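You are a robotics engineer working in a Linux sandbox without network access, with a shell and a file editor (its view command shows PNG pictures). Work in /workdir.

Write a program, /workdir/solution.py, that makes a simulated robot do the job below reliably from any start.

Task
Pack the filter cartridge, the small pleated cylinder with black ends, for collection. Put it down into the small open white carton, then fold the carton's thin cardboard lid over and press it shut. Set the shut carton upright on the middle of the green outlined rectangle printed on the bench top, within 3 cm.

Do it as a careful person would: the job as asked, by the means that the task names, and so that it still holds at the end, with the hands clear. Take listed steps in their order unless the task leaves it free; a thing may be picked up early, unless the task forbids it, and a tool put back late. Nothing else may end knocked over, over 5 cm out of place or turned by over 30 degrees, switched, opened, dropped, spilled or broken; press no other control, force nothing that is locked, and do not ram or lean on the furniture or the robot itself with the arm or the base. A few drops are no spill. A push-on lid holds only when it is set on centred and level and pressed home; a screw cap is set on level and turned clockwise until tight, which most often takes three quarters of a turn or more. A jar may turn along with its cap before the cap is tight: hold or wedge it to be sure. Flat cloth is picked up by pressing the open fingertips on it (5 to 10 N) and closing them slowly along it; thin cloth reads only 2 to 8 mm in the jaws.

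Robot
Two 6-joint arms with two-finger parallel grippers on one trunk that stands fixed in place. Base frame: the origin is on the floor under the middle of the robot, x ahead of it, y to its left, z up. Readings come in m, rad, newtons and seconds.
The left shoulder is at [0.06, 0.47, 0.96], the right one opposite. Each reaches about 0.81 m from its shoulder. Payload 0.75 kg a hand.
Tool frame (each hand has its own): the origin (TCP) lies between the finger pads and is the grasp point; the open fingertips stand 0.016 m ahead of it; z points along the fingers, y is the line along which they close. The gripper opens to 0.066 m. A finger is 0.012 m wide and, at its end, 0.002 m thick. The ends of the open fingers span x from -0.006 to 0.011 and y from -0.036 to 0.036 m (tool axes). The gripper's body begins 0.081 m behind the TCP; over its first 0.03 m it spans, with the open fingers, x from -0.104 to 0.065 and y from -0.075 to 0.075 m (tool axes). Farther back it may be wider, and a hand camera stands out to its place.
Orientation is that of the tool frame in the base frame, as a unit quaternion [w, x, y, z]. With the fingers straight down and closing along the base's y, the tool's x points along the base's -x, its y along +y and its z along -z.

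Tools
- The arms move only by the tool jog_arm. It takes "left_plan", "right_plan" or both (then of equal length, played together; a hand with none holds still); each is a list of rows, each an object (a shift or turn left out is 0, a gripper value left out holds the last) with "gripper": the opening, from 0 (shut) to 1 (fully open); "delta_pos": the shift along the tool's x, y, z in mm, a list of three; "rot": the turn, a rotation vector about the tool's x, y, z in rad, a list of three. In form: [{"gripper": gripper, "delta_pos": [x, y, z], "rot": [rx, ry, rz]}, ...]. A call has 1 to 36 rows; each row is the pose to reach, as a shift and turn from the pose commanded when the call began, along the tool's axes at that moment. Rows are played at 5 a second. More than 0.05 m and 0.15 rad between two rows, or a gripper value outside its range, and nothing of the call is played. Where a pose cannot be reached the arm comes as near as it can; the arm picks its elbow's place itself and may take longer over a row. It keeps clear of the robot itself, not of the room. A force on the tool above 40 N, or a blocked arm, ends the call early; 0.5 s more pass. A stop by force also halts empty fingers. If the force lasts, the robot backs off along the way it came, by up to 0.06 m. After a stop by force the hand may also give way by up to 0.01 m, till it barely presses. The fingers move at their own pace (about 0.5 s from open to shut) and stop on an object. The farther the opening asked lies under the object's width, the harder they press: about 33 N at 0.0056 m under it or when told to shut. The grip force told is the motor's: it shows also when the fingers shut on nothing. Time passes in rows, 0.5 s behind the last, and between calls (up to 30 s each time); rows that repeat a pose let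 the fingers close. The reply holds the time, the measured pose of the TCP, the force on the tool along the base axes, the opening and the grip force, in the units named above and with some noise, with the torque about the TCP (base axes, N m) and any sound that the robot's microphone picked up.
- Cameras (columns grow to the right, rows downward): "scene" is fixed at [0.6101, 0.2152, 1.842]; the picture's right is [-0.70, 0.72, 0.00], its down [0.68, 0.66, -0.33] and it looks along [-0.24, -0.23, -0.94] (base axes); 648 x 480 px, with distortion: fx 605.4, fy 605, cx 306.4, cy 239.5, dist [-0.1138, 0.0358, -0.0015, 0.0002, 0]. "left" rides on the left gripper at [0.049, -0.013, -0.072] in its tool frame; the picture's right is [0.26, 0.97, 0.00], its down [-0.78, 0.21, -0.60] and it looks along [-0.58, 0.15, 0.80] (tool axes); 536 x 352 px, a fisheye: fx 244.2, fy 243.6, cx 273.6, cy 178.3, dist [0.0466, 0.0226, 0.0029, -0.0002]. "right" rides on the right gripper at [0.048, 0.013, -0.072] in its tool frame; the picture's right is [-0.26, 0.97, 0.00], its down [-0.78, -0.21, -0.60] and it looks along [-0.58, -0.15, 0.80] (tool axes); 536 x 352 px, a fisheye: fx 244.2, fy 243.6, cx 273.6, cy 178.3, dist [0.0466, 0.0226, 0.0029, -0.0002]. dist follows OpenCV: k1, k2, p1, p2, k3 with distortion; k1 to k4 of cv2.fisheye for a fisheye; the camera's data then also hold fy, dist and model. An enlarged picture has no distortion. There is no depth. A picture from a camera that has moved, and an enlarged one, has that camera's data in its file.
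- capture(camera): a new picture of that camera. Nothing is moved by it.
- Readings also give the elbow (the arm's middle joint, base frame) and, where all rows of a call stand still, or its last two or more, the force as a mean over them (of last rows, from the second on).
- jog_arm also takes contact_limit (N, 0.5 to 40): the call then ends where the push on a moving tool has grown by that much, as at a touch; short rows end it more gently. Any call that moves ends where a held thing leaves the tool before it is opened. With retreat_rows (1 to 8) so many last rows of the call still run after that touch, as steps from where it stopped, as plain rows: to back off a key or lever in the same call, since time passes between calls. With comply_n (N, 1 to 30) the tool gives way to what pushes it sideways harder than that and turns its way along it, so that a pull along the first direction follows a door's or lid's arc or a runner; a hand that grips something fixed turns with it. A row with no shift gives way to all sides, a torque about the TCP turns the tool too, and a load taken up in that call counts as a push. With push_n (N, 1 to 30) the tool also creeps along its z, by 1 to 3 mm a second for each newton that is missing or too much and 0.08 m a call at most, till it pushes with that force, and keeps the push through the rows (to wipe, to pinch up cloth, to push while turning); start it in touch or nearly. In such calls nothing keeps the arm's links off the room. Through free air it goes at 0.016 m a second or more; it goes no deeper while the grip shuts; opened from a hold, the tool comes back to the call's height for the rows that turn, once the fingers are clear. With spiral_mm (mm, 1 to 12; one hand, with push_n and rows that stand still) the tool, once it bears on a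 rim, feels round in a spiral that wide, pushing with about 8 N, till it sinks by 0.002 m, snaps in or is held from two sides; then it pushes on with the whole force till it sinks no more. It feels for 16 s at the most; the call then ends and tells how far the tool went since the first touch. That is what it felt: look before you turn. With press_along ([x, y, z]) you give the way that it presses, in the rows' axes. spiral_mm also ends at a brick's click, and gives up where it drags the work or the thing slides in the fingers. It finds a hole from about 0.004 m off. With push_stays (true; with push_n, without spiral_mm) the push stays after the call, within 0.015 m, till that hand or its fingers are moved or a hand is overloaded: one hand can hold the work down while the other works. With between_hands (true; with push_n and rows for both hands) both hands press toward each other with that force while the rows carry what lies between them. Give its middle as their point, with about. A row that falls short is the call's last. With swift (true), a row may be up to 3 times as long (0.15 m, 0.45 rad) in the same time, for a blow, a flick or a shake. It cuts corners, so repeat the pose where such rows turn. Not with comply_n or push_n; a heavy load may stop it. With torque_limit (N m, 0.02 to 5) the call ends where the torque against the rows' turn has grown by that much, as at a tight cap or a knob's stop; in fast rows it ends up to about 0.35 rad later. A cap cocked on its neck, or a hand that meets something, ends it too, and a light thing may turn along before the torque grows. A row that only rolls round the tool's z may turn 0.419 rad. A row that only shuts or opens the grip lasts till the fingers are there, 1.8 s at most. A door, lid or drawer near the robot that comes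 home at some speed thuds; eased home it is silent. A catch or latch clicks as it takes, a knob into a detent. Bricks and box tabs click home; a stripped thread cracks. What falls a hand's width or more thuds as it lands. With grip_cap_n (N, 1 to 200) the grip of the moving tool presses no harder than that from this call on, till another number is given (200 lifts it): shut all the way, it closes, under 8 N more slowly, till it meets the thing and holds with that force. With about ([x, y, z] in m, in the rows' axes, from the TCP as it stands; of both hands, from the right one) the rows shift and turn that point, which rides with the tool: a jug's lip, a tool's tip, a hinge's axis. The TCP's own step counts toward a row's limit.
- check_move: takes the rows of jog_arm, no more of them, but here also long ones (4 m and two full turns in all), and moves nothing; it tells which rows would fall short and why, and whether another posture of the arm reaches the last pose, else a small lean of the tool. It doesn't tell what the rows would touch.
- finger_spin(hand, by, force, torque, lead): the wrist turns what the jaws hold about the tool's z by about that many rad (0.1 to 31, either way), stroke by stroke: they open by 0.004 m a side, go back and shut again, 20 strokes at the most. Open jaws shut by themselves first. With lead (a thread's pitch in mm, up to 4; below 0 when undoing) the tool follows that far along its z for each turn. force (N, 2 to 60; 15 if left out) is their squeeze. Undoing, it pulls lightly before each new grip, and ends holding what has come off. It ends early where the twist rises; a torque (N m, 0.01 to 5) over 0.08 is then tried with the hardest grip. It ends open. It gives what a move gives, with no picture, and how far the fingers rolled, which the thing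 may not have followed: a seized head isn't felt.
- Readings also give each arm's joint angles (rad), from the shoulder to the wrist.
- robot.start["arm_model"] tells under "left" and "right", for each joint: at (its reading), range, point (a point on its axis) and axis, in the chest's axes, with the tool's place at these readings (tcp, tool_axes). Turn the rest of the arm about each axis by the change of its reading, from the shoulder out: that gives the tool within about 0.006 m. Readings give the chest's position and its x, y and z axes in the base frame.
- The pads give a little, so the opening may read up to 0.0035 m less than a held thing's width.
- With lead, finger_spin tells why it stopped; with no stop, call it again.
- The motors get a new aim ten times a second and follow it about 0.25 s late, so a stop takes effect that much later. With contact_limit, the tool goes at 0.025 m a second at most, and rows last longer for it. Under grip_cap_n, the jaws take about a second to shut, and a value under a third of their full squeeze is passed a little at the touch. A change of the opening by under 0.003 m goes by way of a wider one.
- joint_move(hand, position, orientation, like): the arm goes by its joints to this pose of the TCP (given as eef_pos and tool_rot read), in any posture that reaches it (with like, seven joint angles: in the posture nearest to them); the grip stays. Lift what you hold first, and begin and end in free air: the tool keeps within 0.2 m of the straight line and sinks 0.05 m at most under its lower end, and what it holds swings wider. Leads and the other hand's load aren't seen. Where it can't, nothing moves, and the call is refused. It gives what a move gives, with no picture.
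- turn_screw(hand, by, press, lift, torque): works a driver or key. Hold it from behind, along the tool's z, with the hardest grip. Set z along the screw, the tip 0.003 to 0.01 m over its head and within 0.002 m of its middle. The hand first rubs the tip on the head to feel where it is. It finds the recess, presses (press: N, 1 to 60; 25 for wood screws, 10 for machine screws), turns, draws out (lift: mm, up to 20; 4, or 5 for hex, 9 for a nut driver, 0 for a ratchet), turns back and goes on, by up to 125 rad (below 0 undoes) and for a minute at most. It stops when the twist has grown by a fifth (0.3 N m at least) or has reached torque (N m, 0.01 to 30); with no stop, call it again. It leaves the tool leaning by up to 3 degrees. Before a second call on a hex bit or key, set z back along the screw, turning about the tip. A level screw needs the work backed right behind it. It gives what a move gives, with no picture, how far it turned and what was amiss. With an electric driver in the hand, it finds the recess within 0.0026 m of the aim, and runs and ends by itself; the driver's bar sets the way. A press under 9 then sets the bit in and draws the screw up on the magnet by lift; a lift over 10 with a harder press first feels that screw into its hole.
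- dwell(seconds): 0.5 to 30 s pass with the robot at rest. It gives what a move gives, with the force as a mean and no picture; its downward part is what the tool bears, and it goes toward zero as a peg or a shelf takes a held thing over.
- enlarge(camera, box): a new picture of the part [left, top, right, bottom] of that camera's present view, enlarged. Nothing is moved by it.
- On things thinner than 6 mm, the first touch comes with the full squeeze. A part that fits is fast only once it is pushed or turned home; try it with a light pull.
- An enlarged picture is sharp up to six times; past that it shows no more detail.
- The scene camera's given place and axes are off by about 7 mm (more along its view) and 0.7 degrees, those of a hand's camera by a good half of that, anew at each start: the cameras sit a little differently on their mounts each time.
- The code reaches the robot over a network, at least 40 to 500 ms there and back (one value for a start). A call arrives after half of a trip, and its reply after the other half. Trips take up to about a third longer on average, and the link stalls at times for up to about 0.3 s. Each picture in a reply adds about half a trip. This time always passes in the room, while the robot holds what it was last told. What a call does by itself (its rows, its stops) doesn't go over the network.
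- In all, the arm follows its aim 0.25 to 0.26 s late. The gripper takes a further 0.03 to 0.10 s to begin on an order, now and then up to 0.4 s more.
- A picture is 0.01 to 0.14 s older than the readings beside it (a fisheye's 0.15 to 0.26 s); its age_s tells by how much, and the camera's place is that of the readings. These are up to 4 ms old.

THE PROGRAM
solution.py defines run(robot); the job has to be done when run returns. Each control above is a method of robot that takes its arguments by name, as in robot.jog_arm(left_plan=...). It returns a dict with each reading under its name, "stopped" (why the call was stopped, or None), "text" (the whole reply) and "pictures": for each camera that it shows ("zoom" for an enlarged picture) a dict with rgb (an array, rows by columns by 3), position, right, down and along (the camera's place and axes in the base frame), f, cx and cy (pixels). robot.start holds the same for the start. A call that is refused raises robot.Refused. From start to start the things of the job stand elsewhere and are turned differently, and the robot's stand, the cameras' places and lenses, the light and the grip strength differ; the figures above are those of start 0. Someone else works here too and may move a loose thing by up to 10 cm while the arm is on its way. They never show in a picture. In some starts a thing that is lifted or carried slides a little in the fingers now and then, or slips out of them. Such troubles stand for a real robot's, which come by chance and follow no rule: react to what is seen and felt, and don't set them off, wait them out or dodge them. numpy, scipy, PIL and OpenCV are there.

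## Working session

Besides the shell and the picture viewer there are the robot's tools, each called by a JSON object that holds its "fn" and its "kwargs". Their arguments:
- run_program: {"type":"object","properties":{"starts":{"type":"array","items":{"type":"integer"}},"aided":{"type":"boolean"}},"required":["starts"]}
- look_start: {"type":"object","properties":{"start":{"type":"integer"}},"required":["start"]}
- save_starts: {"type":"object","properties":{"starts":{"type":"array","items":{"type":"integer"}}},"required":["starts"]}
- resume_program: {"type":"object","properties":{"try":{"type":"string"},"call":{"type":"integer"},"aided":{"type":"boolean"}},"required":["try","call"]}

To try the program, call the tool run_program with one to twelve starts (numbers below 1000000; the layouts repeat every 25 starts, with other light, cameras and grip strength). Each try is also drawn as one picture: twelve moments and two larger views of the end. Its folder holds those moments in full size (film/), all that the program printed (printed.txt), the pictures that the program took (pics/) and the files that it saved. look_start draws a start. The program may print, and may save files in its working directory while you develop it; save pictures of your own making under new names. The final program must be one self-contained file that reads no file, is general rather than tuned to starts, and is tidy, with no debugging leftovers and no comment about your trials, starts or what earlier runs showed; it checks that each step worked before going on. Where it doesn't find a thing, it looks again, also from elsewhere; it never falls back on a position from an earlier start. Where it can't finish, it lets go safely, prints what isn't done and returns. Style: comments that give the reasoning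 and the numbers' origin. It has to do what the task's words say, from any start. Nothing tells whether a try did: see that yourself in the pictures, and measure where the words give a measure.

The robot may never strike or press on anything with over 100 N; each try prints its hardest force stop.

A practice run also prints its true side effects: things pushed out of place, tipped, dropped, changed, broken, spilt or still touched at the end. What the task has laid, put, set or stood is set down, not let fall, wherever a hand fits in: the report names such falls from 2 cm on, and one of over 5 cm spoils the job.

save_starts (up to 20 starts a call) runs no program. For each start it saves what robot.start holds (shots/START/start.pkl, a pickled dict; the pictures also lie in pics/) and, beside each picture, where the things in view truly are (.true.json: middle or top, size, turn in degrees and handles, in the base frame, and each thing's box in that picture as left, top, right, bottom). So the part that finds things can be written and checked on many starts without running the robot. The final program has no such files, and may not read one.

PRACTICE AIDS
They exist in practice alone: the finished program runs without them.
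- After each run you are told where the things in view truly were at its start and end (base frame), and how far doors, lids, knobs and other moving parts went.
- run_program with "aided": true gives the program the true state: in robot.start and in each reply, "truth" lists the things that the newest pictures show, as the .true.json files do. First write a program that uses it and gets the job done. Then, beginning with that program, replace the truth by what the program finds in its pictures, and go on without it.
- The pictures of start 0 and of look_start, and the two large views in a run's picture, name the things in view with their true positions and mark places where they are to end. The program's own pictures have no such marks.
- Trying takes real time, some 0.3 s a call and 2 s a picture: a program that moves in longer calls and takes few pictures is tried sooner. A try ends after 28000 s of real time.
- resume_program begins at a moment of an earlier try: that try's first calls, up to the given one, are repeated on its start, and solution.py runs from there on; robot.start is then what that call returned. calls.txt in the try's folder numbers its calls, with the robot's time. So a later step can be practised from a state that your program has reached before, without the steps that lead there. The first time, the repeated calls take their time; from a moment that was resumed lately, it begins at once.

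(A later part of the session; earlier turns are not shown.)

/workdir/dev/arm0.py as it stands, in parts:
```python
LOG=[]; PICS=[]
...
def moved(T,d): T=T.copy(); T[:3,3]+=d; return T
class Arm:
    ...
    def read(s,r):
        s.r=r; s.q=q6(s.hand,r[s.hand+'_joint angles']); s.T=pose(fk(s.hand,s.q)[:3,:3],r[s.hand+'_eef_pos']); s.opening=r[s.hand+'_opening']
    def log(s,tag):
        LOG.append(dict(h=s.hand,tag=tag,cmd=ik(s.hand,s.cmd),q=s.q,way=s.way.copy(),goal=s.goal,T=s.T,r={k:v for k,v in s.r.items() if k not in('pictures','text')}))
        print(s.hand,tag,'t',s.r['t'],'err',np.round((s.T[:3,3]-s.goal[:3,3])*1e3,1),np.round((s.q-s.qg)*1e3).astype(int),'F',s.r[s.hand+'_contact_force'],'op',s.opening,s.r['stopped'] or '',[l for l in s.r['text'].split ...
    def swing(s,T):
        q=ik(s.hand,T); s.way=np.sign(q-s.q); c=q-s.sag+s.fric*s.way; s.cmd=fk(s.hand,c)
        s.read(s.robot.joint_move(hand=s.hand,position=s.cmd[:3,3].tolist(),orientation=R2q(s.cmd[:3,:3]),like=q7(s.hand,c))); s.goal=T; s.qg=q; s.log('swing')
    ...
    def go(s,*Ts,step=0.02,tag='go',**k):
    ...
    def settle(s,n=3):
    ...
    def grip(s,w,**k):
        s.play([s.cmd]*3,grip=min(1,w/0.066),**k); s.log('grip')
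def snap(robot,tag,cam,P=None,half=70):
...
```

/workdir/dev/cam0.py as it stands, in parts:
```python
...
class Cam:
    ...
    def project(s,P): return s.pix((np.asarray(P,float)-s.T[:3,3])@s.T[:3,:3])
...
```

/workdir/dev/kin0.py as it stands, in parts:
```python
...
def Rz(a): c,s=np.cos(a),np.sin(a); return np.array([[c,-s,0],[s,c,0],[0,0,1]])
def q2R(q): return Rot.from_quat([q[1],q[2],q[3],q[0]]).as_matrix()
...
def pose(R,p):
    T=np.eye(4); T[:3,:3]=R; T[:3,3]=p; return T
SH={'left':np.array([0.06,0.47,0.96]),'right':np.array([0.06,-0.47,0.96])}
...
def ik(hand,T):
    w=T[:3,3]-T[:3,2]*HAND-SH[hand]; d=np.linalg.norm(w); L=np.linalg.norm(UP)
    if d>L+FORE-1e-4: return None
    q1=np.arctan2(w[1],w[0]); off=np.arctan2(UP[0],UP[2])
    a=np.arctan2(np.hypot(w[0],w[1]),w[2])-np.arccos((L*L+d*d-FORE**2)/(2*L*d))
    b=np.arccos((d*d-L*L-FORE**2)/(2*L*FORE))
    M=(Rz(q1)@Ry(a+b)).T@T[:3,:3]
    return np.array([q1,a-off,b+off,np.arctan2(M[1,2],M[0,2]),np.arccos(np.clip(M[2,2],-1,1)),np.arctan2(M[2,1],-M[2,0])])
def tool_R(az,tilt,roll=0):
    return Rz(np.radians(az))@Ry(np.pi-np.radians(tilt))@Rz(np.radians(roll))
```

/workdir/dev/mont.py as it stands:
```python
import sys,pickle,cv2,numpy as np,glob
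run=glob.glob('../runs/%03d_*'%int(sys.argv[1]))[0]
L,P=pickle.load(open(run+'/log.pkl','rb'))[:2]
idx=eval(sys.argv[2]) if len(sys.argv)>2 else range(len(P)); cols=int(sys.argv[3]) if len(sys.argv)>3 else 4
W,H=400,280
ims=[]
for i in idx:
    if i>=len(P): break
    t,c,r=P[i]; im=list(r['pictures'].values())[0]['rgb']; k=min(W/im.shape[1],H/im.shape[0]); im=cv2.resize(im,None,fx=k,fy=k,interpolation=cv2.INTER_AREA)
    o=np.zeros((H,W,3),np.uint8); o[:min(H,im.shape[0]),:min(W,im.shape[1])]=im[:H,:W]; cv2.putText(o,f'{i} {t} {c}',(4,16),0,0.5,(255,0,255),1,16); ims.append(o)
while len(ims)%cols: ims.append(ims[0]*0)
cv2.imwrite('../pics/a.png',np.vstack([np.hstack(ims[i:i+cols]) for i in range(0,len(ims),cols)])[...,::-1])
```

View /workdir/pics/a.png

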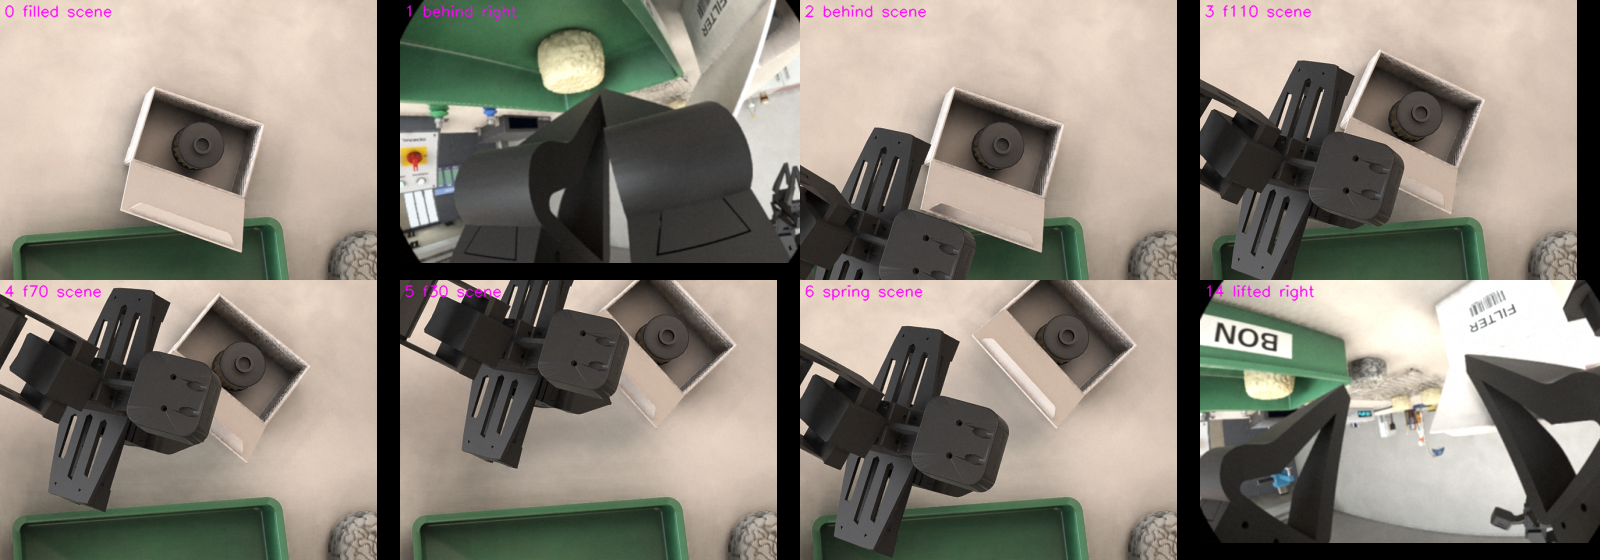

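```bash
cd /workdir/dev; cat > e6.py <<'E'
def run(robot):
  try: body(robot)
  finally: pickle.dump((LOG,PICS),open('log.pkl','wb'))
def carton(tr):
    t=tr['small white carton']; return pose(Rz(np.radians(t['yaw'])),t['centre'][:2]+[0.93])
def tip(R,p): return pose(R,np.array(p)-0.016*R[:,2])
def body(robot):
    L,R=Arm(robot,'left'),Arm(robot,'right')
    tr={t['name']+('_top' if 'top' in t else ''):t for t in robot.start['truth']}
    C=carton(tr); P=C[:3,3]+[0,0,.06]
    H=C@tip(tool_R(0,58),[-0.024,0,0.03]); H0=C@tip(tool_R(0,58),[-0.06,0,0.04]); H1=C@tip(tool_R(0,58),[-0.09,0,0.07])
    print(np.degrees(ik('right',H)))
    R.swing(moved(H1,[0,0,0.07])); snap(robot,'h2','right'); R.go(H1); snap(robot,'h1','right'); R.go(H0,step=0.008); R.settle(); snap(robot,'h0','right')
    PICS.append(('h0z','right',robot.enlarge(camera='right',box=[140,20,400,300])))
    R.go(H,step=0.006); snap(robot,'h','right'); snap(robot,'h','scene',P)
    R.grip(0,grip_cap_n=15); snap(robot,'gripped','right')
    C2=pose(Rz(np.radians(78)),[0.35,0.03,0.93]); G=np.linalg.inv(C)@H
    R.go(moved(H,[0,0,0.012]),moved(C2@G,[0,0,0.012]),C2@G,step=0.012); P=C2[:3,3]+[0,0,.06]
    C=carton(snap(robot,'moved','scene',P))
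    def fold(a,r=0.05,off=0.0):
        off+=np.interp(a,[0,50,90,130],[0.003,0.004,0.005,0.012])
        a=np.radians(a); p=np.array([0.003,0.0305-r*np.cos(a)+off*np.sin(a),0.062+r*np.sin(a)+off*np.cos(a)])
        return C@tip(tool_R(-112,45),p)
    F=fold(130); B=moved(F,C[:3,1]*0.03)
    print(np.degrees(ik('left',F)),np.degrees(ik('left',fold(0))))
    L.grip(0); L.swing(moved(B,[-0.01,0.01,0.06])); L.go(B); snap(robot,'behind','left'); snap(robot,'behind','scene',P)
    for a0,a1 in ((130,110),(110,70),(70,30),(30,10),(10,0)):
        L.go(*[fold(a) for a in np.linspace(a0,a1,5)],step=0.01,tag='fold%d'%a1); snap(robot,'f%d'%a1,'scene',P)
        if a1==30:
            L.go(*[fold(a,off=0.01) for a in (50,70,90)],step=0.01); snap(robot,'spring','scene',P); L.go(fold(90),fold(70),fold(50),fold(30),step=0.01)
    for d in (0.008,0.016,0.026):
        L.go(moved(fold(0),[0,0,-d]),step=0.003,tag='press'); snap(robot,'p','right')
    snap(robot,'pressed','left')
    L.go(moved(fold(0),[0,0,0.03]),step=0.01); L.grip(0.066); C=carton(snap(robot,'lifted','scene',P)); snap(robot,'lifted','left'); snap(robot,'lifted','right')
    L.swing(pose(tool_R(0,0),[0.3,0.47,1.16])); snap(robot,'home','scene',P)
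    g=tr['green pick-up mark_top']['top']; C3=pose(Rz(np.radians(62)),g)
    R.go(moved(C2@G,[0,0,0.012]),moved(C3@G,[0,0,0.012]),step=0.012); snap(robot,'over','scene',g); R.go(moved(C3@G,[0,0,-0.003]),step=0.004); R.grip(0.066)
    R.go(C3@tip(tool_R(0,58),[-0.07,0,0.05]),C3@tip(tool_R(0,58),[-0.08,0,0.12]),step=0.01); snap(robot,'end','right'); R.swing(pose(tool_R(0,0),[0.3,-0.47,1.16]));  snap(robot,'end','scene',g,half=45)
E
cat kin0.py cam0.py arm0.py e6.py > ../solution.py
cat > pr.sh <<'E'
#!/bin/bash
cat ../runs/$(printf %03d $1)_*/printed.txt | sed -e "s/, None//g; s/(' cartridge'/(c/; s/('carton lid'/(l/; s/('ite carton'/(b/" | cut -c1-${2:-200}
E
chmod +x pr.sh
```

```text
(no output)
```

{"fn": "run_program", "kwargs": {"starts": [18], "aided": true}}

```text
start 18: the program ran to its end; ended at 64 s after 54 calls; force stops 0; side effects: none; picture: runs/009_start18/film.png
truly, at the start (base frame, m): filter cartridge middle [0.295, 0.178, 0.955], turned 17.0 degrees; small white carton top [0.322, -0.065, 0.934], turned 81.0 degrees; small white carton lid middle [0.272, -0.057, 1.016], turned to 130.0 degrees (shut 0.0, open 150.0); small white carton middle [0.322, -0.065, 0.96], turned 81.0 degrees; green pick-up mark top [0.365, -0.265, 0.93], turned -90.0 degrees; round dummy cheese middle [0.543, 0.44, 0.963], turned -90.0 degrees; tall white dummy cheese middle [0.518, 0.59, 0.959], turned -90.0 degrees; undersized dummy cheese middle [0.558, -0.21, 0.947], turned -90.0 degrees; reject tray middle [0.558, -0.25, 0.955], turned -90.0 degrees; wire rack middle [0.593, 0.37, 0.936], turned -89.0 degrees; pass tray middle [0.558, -0.01, 0.955], turned -90.0 degrees; top right drawer middle [0.429, -0.095, 0.798], slid to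 0.0 (shut 0.0, open 0.38); round dummy cheese middle [0.643, 0.435, 0.962], turned -60.0 degrees; round dummy cheese middle [0.568, 0.035, 0.954], turned -90.0 degrees; ash grey dummy cheese middle [0.528, 0.165, 0.947], turned -90.0 degrees
truly, at the end (base frame, m): filter cartridge middle [0.295, 0.178, 0.955], turned 17.0 degrees; small white carton lid middle [0.365, -0.267, 0.992], turned to -0.0 degrees (shut 0.0, open 150.0); small white carton middle [0.363, -0.266, 0.96], turned 61.0 degrees; wire rack middle [0.593, 0.37, 0.936], turned -89.0 degrees; reject tray middle [0.558, -0.25, 0.955], turned -90.0 degrees; round dummy cheese middle [0.643, 0.435, 0.962], turned -60.0 degrees; undersized dummy cheese middle [0.558, -0.21, 0.947], turned -90.0 degrees; ash grey dummy cheese middle [0.528, 0.165, 0.947], turned -90.0 degrees
truly, parts that move: small white carton lid turns from 0 (shut) to 150 (open) degrees: 130 at the start, -0 to 130.1 on the way, -0 at the end; top right drawer slides from 0 (shut) to 380 (open) mm: 0 at the start, 0 to 0 on the way, 0 at the end; second right drawer slides from 0 (shut) to 380 (open) mm: 0 at the start, 0 to 0 on the way, 0 at the end
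), ('ite carton', [0.347, 0.03, 0.96], 78.0, 0, None)]
left press t 40.8 err [ 4.1 -5.3 30.7] [  3 -37 -22  18 -16   5] F [2.8, -10.1, 26.0] op 0.0  []
  SNAP p [(' cartridge', [0.295, 0.178, 0.955], 17.0, 0, None), ('carton lid', [0.349, 0.029, 0.992], None, None, -0.0), ('ite carton', [0.347, 0.03, 0.96], 78.0, 0, None)]
  SNAP pressed [(' cartridge', [0.295, 0.178, 0.955], 17.0, 0, None), ('carton lid', [0.349, 0.029, 0.992], None, None, -0.0), ('ite carton', [0.347, 0.03, 0.96], 78.0, 0, None)]
left go t 43.1 err [ 1.6  0.7 -1.6] [ 4  1  2 -6 -5  2] F [1.1, -0.3, -8.9] op 0.0  []
left grip t 44.8 err [ 1.8  0.6 -0. ] [ 4  1 -3 -8 -1  4] F [0.8, 0.2, -8.6] op 0.066  []
  SNAP lifted [(' cartridge', [0.295, 0.178, 0.955], 17.0, 0, None), ('carton lid', [0.348, 0.03, 0.992], None, None, -0.0), ('ite carton', [0.347, 0.03, 0.96], 78.0, 0, None)]
  SNAP lifted [(' cartridge', [0.295, 0.178, 0.955], 17.0, 0, None), ('carton lid', [0.348, 0.03, 0.992], None, None, -0.0), ('ite carton', [0.347, 0.03, 0.96], 78.0, 0, None)]
  SNAP lifted [(' cartridge', [0.295, 0.178, 0.955], 17.0, 0, None), ('carton lid', [0.348, 0.03, 0.992], None, None, -0.0), ('ite carton', [0.347, 0.03, 0.96], 78.0, 0, None)]
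left swing t 47.8 err [-1.4 -0.6  3.7] [  0 -16   2  -3 -10   0] F [1.3, -1.4, -7.0] op 0.066  []
  SNAP home [(' cartridge', [0.295, 0.178, 0.955], 17.0, 0, None), ('carton lid', [0.348, 0.03, 0.992], None, None, -0.0), ('ite carton', [0.347, 0.03, 0.96], 78.0, 0, None)]
right go t 54.1 err [-0.7  0.2  0.4] [  5  -6   4   0  -9 -11] F [13.0, 3.3, -3.2] op 0.0589  []
  SNAP over [(' cartridge', [0.295, 0.178, 0.955], 17.0, 0, None), ('carton lid', [0.363, -0.265, 1.004], None, None, -0.0), ('ite carton', [0.362, -0.265, 0.973], 62.0, 1, None)]
right go t 56.4 err [ 0.7 -1.1  2.8] [ -4 -11   3  10  -4  -1] F [-0.3, -1.2, 12.0] op 0.0589  []
right grip t 57.8 err [-0.4 -2.1 -1.9] [ -4  -3   8   5 -10 -12] F [0.8, -1.1, 3.4] op 0.066  []
right go t 61.3 err [-1.5 -1.2  3.3] [ -3 -20   1  -6  -5   0] F [2.7, 2.7, -8.7] op 0.066  []
  SNAP end [(' cartridge', [0.295, 0.178, 0.955], 17.0, 0, None), ('carton lid', [0.365, -0.267, 0.992], None, None, -0.0), ('ite carton', [0.363, -0.266, 0.96], 61.0, 0, None)]
right swing t 63.7 err [0.  0.1 0.8] [ 0 -4  0  0 -5 -2] F [-8.9, -1.6, -10.6] op 0.066  []
  SNAP end [(' cartridge', [0.295, 0.178, 0.955], 17.0, 0, None), ('carton lid', [0.365, -0.267, 0.992], None, None, -0.0), ('ite carton', [0.363, -0.266, 0.96], 61.0, 0, None)]
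```

```bash
cd /workdir/dev; ./pr.sh 9 | sed -e 's/(c, \[[^)]*), //' | head -46; python mont.py 9 "[0,1,2,3,4,5,6,8,9,11,12,13,15,19,20,21,22,23,25,26]"
```

```text
[  41.13291866    1.58439292  126.21804668   87.92052545   32.95392834
 -111.39472804]
right swing t 2.5 err [-0.7 -1.6  1.6] [ -1 -10   4  -4  -4  -1] F [11.4, 7.2, 2.9] op 0.066  []
  SNAP h2 [(l, [0.272, -0.057, 1.016], 130.0), (b, [0.322, -0.065, 0.96], 81.0, 0)]
right go t 4.2 err [ 0.1 -2.5  0.8] [-5 -9  6 -8 -3  1] F [0.2, 0.5, 6.7] op 0.066  []
  SNAP h1 [(l, [0.272, -0.057, 1.016], 130.0), (b, [0.322, -0.065, 0.96], 81.0, 0)]
right go t 6.4 err [ 0.4 -0.2  1.4] [  4  -6  -1  -9 -11   3] F [-7.3, -9.1, 1.5] op 0.066  []
  SNAP h0 [(l, [0.272, -0.057, 1.016], 130.0), (b, [0.322, -0.065, 0.96], 81.0, 0)]
right go t 9.0 err [0.7 0.  0.2] [  3  -4   0  -4 -11  -2] F [-8.0, -9.0, 1.1] op 0.066  []
  SNAP h [(l, [0.272, -0.057, 1.016], 130.0), (b, [0.322, -0.065, 0.96], 81.0, 0)]
  SNAP h [(l, [0.272, -0.057, 1.016], 130.0), (b, [0.322, -0.065, 0.96], 81.0, 0)]
right grip t 10.9 err [1.6 1.  0.5] [  3   0  -2   4 -11 -11] F [-8.6, -5.2, 2.6] op 0.0591  []
  SNAP gripped [(l, [0.271, -0.056, 1.016], 130.0), (b, [0.321, -0.064, 0.961], 81.0, 0)]
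right go t 14.5 err [-0.8 -1.   0.1] [ 0 -4  6 -1 -3 -5] F [1.8, -0.2, 7.0] op 0.0591  []
  SNAP moved [(l, [0.297, 0.04, 1.016], 130.0), (b, [0.346, 0.03, 0.961], 78.0, 0)]
[-75.06192793   0.22941733 106.14555938  41.33181306  44.69332477
 -63.64858984] [-63.26816728  10.69516377  97.99666862  36.21244431  35.81448944
 -52.31871716]
left grip t 16.4 err [ 0.  -0.1  0. ] [ 0 -2  0  0  0  0] F [-4.6, -1.1, -7.5] op 0.0  []
left swing t 18.9 err [-0.2  0.3 -0.7] [ 3 -4  7 -5 -8  2] F [0.5, -1.0, 7.2] op 0.0  []
left go t 20.4 err [-0.9 -0.5 -0. ] [ 1 -2 -3 -9 -2  6] F [-0.3, -1.7, 8.6] op 0.0  []
  SNAP behind [(l, [0.297, 0.041, 1.016], 130.1), (b, [0.346, 0.03, 0.96], 78.0, 0)]
  SNAP behind [(l, [0.297, 0.041, 1.016], 130.1), (b, [0.346, 0.03, 0.96], 78.0, 0)]
left fold110 t 23.2 err [-1.8 -0.6 -1. ] [-2 -3  6 -9 -8 -1] F [-4.7, 14.3, -5.4] op 0.0  []
  SNAP f110 [(l, [0.304, 0.039, 1.021], 114.3), (b, [0.346, 0.03, 0.96], 78.0, 0)]
left fold70 t 25.5 err [-0.7  0.1  0.5] [ 1 -3  1 -9 -2  5] F [-5.8, 13.6, -4.7] op 0.0  []
  SNAP f70 [(l, [0.328, 0.034, 1.022], 70.2), (b, [0.346, 0.03, 0.96], 78.0, 0)]
left fold30 t 27.4 err [ 0.2 -0.2  0.3] [ 0  0  1  1 -3  1] F [-2.7, 3.6, 3.8] op 0.0  []
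  SNAP f30 [(l, [0.345, 0.03, 1.006], 26.4), (b, [0.346, 0.03, 0.96], 78.0, 0)]
left go t 29.8 err [-0.5  0.6 -1.6] [ 1 -1  7 -1 -4 -3] F [7.6, -15.7, 1.6] op 0.0  []
  SNAP spring [(l, [0.345, 0.03, 1.006], 25.6), (b, [0.346, 0.03, 0.96], 78.0, 0)]
left go t 32.3 err [0.9 0.  2.2] [  4  -4   1  -3 -10   5] F [-4.0, 6.6, 1.2] op 0.0  []
left fold10 t 34.0 err [ 0.1  0.9 -1.7] [ 2  1  5 -4 -4  6] F [1.1, -2.6, 6.9] op 0.0  ['heard: click']
  SNAP f10 [(l, [0.348, 0.03, 0.992], 0.1), (b, [0.346, 0.03, 0.96], 78.0, 0)]
left fold0 t 35.9 err [ 0.5 -0.3  5.5] [ 1 -9 -3  0 -2  7] F [-0.5, -1.9, 12.1] op 0.0  []
  SNAP f0 [(l, [0.348, 0.03, 0.992], -0.0), (b, [0.347, 0.03, 0.96], 78.0, 0)]
left press t 37.5 err [ 1.8 -2.5 13.2] [  1 -15  -9   8 -10   5] F [0.5, -4.1, 15.0] op 0.0  []
  SNAP p [(l, [0.348, 0.029, 0.992], -0.0), (b, [0.347, 0.03, 0.96], 78.0, 0)]
left press t 39.0 err [ 2.7 -3.9 20.9] [  3 -25 -16  13 -12   6] F [1.8, -8.0, 20.6] op 0.0  []
  SNAP p [(l, [0.348, 0.029, 0.992], -0.0), (b, [0.347, 0.03, 0.96], 78.0, 0)]
left press t 40.8 err [ 4.1 -5.3 30.7] [  3 -37 -22  18 -16   5] F [2.8, -10.1, 26.0] op 0.0  []
  SNAP p [(l, [0.349, 0.029, 0.992], -0.0), (b, [0.347, 0.03, 0.96], 78.0, 0)]
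  SNAP pressed [(l, [0.349, 0.029, 0.992], -0.0), (b, [0.347, 0.03, 0.96], 78.0, 0)]
left go t 43.1 err [ 1.6  0.7 -1.6] [ 4  1  2 -6 -5  2] F [1.1, -0.3, -8.9] op 0.0  []
left grip t 44.8 err [ 1.8  0.6 -0. ] [ 4  1 -3 -8 -1  4] F [0.8, 0.2, -8.6] op 0.066  []
  SNAP lifted [(l, [0.348, 0.03, 0.992], -0.0), (b, [0.347, 0.03, 0.96], 78.0, 0)]
```

View /workdir/pics/a.png

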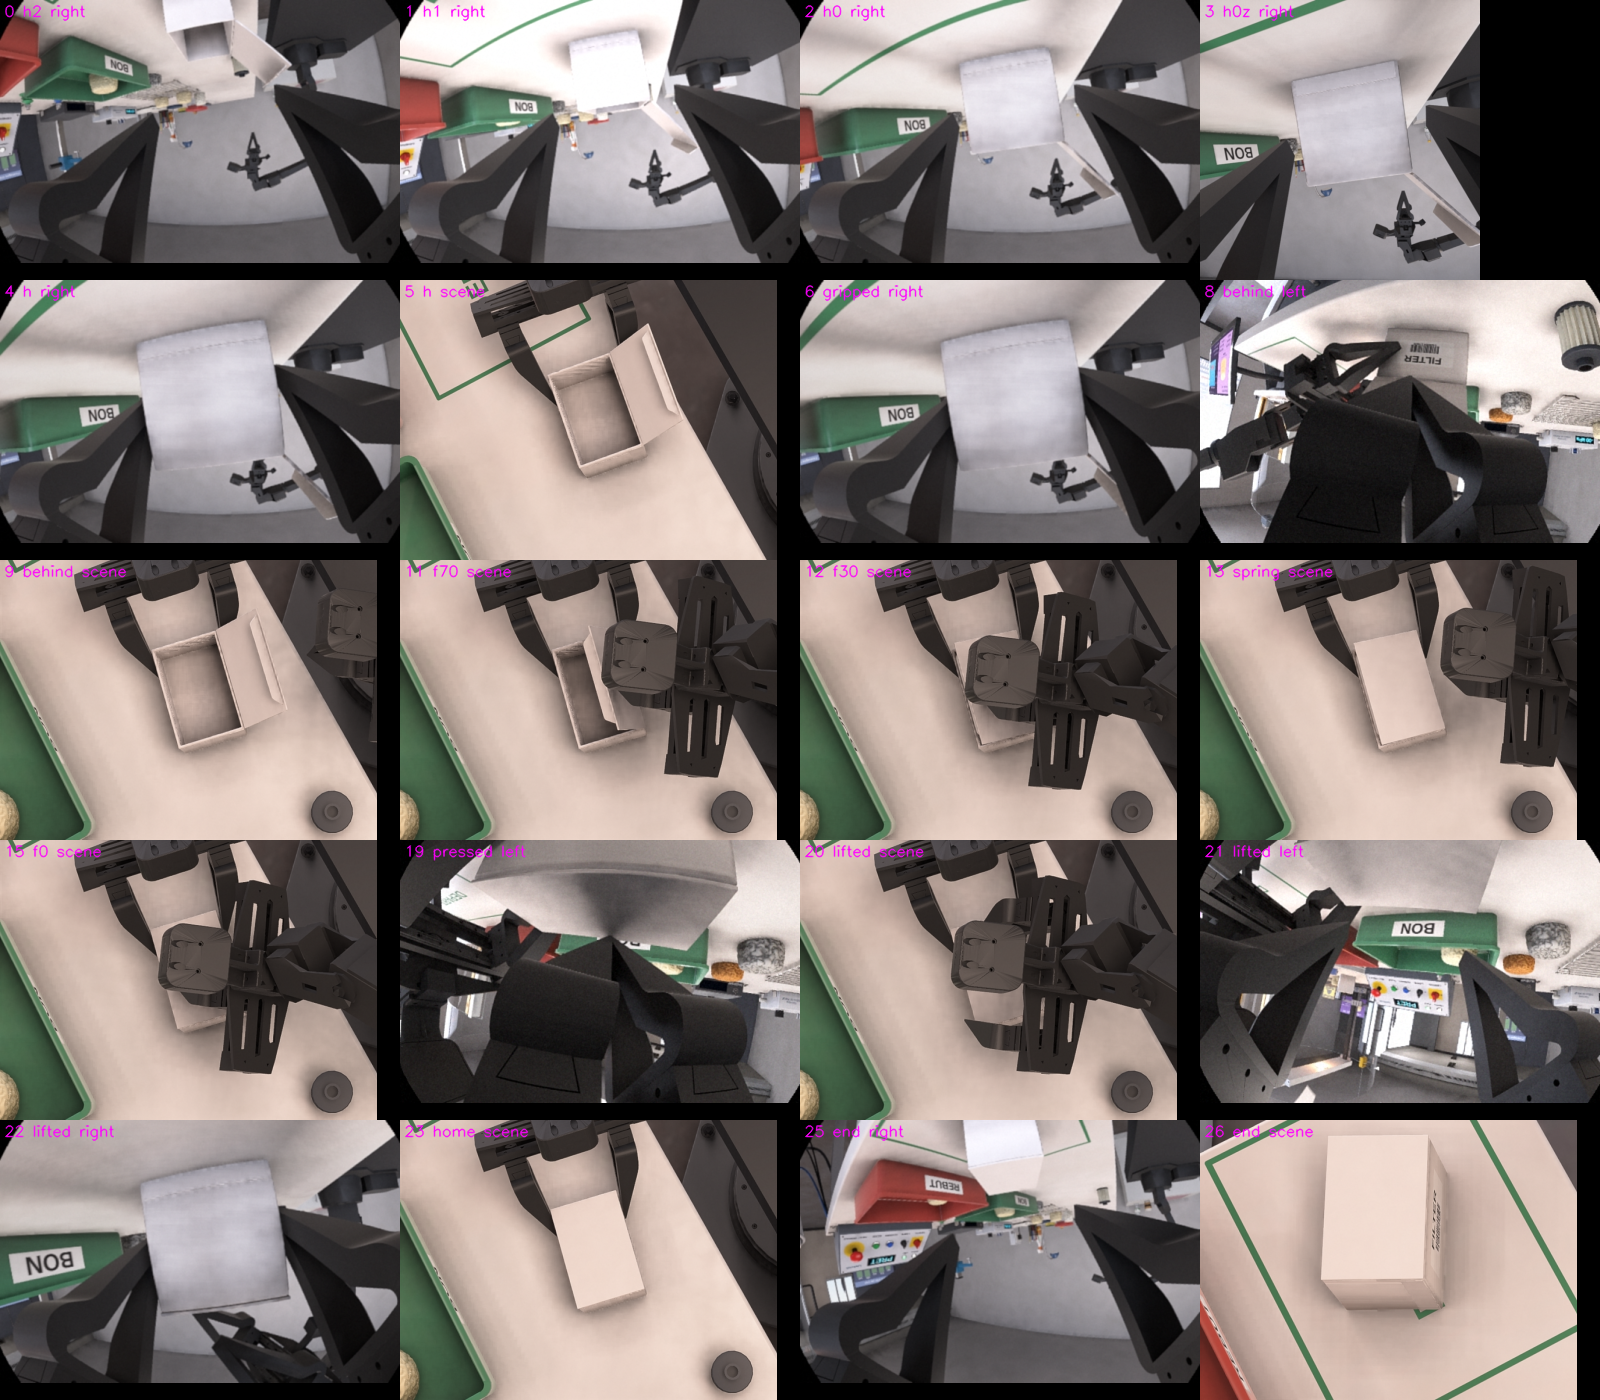

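```bash
cd /workdir/dev; cat > t5.py <<'E'
from kin0 import *
exec(open('cam0.py').read())
import json
from scipy.optimize import least_squares
p=json.load(open('../runs/003_start0/pics/001_zoom.json')); p['rgb']=cv2.imread('../runs/003_start0/pics/001_zoom.png')[...,::-1]
im=cv2.resize(p['rgb'][50:430,120:510],None,fx=3,fy=3,interpolation=cv2.INTER_CUBIC)
cv2.imwrite('../pics/a.png',im[...,::-1])
E
python t5.py
```

```text
(no output)
```

View /workdir/pics/a.png

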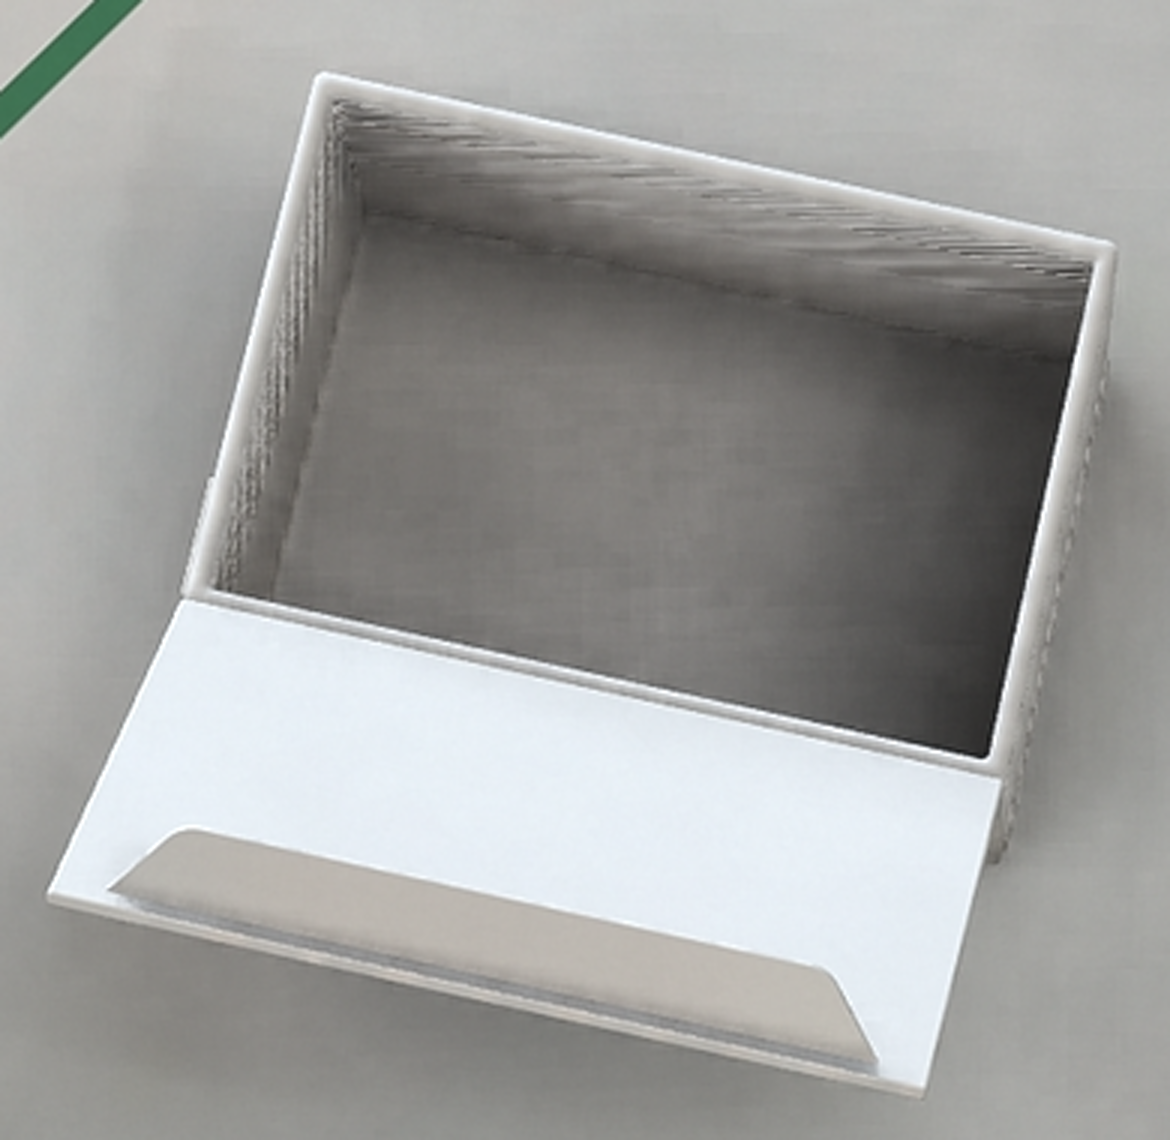

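```bash
cd /workdir/dev; cat >> t5.py <<'E'
c=Cam(p)
px=lambda a:(np.array(a,float)+0.5)/3-0.5+[120,50]
def lidpt(x,s,d,a=np.radians(130)): return [x,0.0305-s*np.cos(a)-d*np.sin(a),0.062+s*np.sin(a)-d*np.cos(a)]
obs=px([(316,71),(1118,243),(1000,776),(184,596),(1000,862),(333,99),(1093,262),(988,758),(210,590),(47,895),(925,1093),(108,889),(879,1060),(182,826),(828,968)])
def model(v):
    t,Ll,hw,sb,wb,wt,d=v[4:]; H=0.061
    return np.array([[.045,-.03,H],[-.045,-.03,H],[-.045,.03,H],[.045,.03,H],[-.045,.03,0],[.045-t,-.03+t,H],[-.045+t,-.03+t,H],[-.045+t,.03-t,H],[.045-t,.03-t,H],
      lidpt(hw,Ll,0),lidpt(-hw,Ll,0),lidpt(wb,sb,0.001),lidpt(-wb,sb,0.001),lidpt(wt,sb,d),lidpt(-wt,sb,d)])@Rz(v[3]).T+v[:3]
r=least_squares(lambda v:(c.project(model(v))-obs).ravel(),[.51,.08,.93,np.radians(-58),.002,.061,.045,.058,.04,.033,.012],x_scale=.01)
print(np.round(r.x,4),np.round(r.fun,1))
E
python t5.py
cat > e7.py <<'E'
def run(robot):
  try: body(robot)
  finally: pickle.dump((LOG,PICS),open('log.pkl','wb'))
def tip(R,p): return pose(R,np.array(p)-0.016*R[:,2])
def zoom(robot,A,tag,P,rad):
    c=Cam(robot.start['pictures'][A.hand]); M=np.linalg.inv(pose(q2R(robot.start[A.hand+'_tool_rot']),robot.start[A.hand+'_eef_pos']))@c.T; c.T=A.T@M
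    u,v=c.project(P); h=244*np.arcsin(min(0.75,rad/np.linalg.norm(P-c.T[:3,3])))
    try: PICS.append((tag,A.hand,robot.enlarge(camera=A.hand,box=[int(max(0,u-h)),int(max(0,v-h)),int(min(535,u+h)),int(min(351,v+h))])))
    except Exception as e: print('zoom',e)
def body(robot):
    L,R=Arm(robot,'left'),Arm(robot,'right')
    L.swing(pose(tool_R(0,0),[0.3,0.47,1.16])); R.swing(pose(tool_R(0,0),[0.3,-0.47,1.16]))
    tr=snap(robot,'all','scene')
    t=tr['small white carton']; C=pose(Rz(np.radians(t['yaw'])),t['centre'][:2]+[0.93]); P=C[:3,3]+[0,0,.06]
    snap(robot,'carton','scene',P,half=55)
    c=np.array(tr['filter cartridge']['centre']); snap(robot,'cart','scene',c,half=40)
    for A in (L,R):
        d=P-SH[A.hand]; az=np.degrees(np.arctan2(d[1],d[0])); n=0
        for tilt,back,z,da in ((10,0.08,1.09,0),(25,0.06,1.08,0),(25,0.02,1.07,25),(38,0.09,1.06,-20),(38,0.04,1.07,0)):
            T=pose(tool_R(az+da,tilt),P-back*np.array([np.cos(np.radians(az+da)),np.sin(np.radians(az+da)),0])); T[2,3]=z
            if np.linalg.norm(T[:3,3]-0.2*T[:3,2]-SH[A.hand])>0.585 or n>=3: continue
            if n==0: A.swing(T)
            else: A.go(T)
            n+=1; snap(robot,'carton',A.hand); zoom(robot,A,'cartonz',P,0.085)
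        if A is L:
            d=c-SH[A.hand]; az=np.degrees(np.arctan2(d[1],d[0])); T=pose(tool_R(az,12),[c[0],c[1],1.09]); A.go(T); snap(robot,'cart',A.hand); zoom(robot,A,'cartz',c,0.06)
        A.swing(pose(tool_R(0,0),[0.3,SH[A.hand][1],1.16]))
E
cat kin0.py cam0.py arm0.py e7.py | sed 's/^        print(s.hand,tag/        0 and print(s.hand,tag/; s/^    print(.  SNAP/    0 and print("  SNAP"+'"'"'/' > ../solution.py; python -c "import ast;ast.parse(open('../solution.py').read())"; grep -n SNAP ../solution.py | cut -c1-80
```

```text
[ 0.508   0.0776  0.9213 -1.0176  0.0022  0.0596  0.0453  0.0574  0.0398
  0.0332  0.0102] [ 0.7 -0.1 -0.6 -0.   0.3  1.9  0.5  1.9 -1.6  0.3 -0.1 -1.6 -0.3 -1.3
 -1.  -0.4  0.1 -1.4  0.6  0.5  0.7 -0.  -0.1 -0.2 -0.2  0.2  0.4 -0.2
  0.3  0.4]
112:    0 and print("  SNAP"+'',tag,[(k[-10:],t.get('centre'),t.get('yaw'),t.get
```

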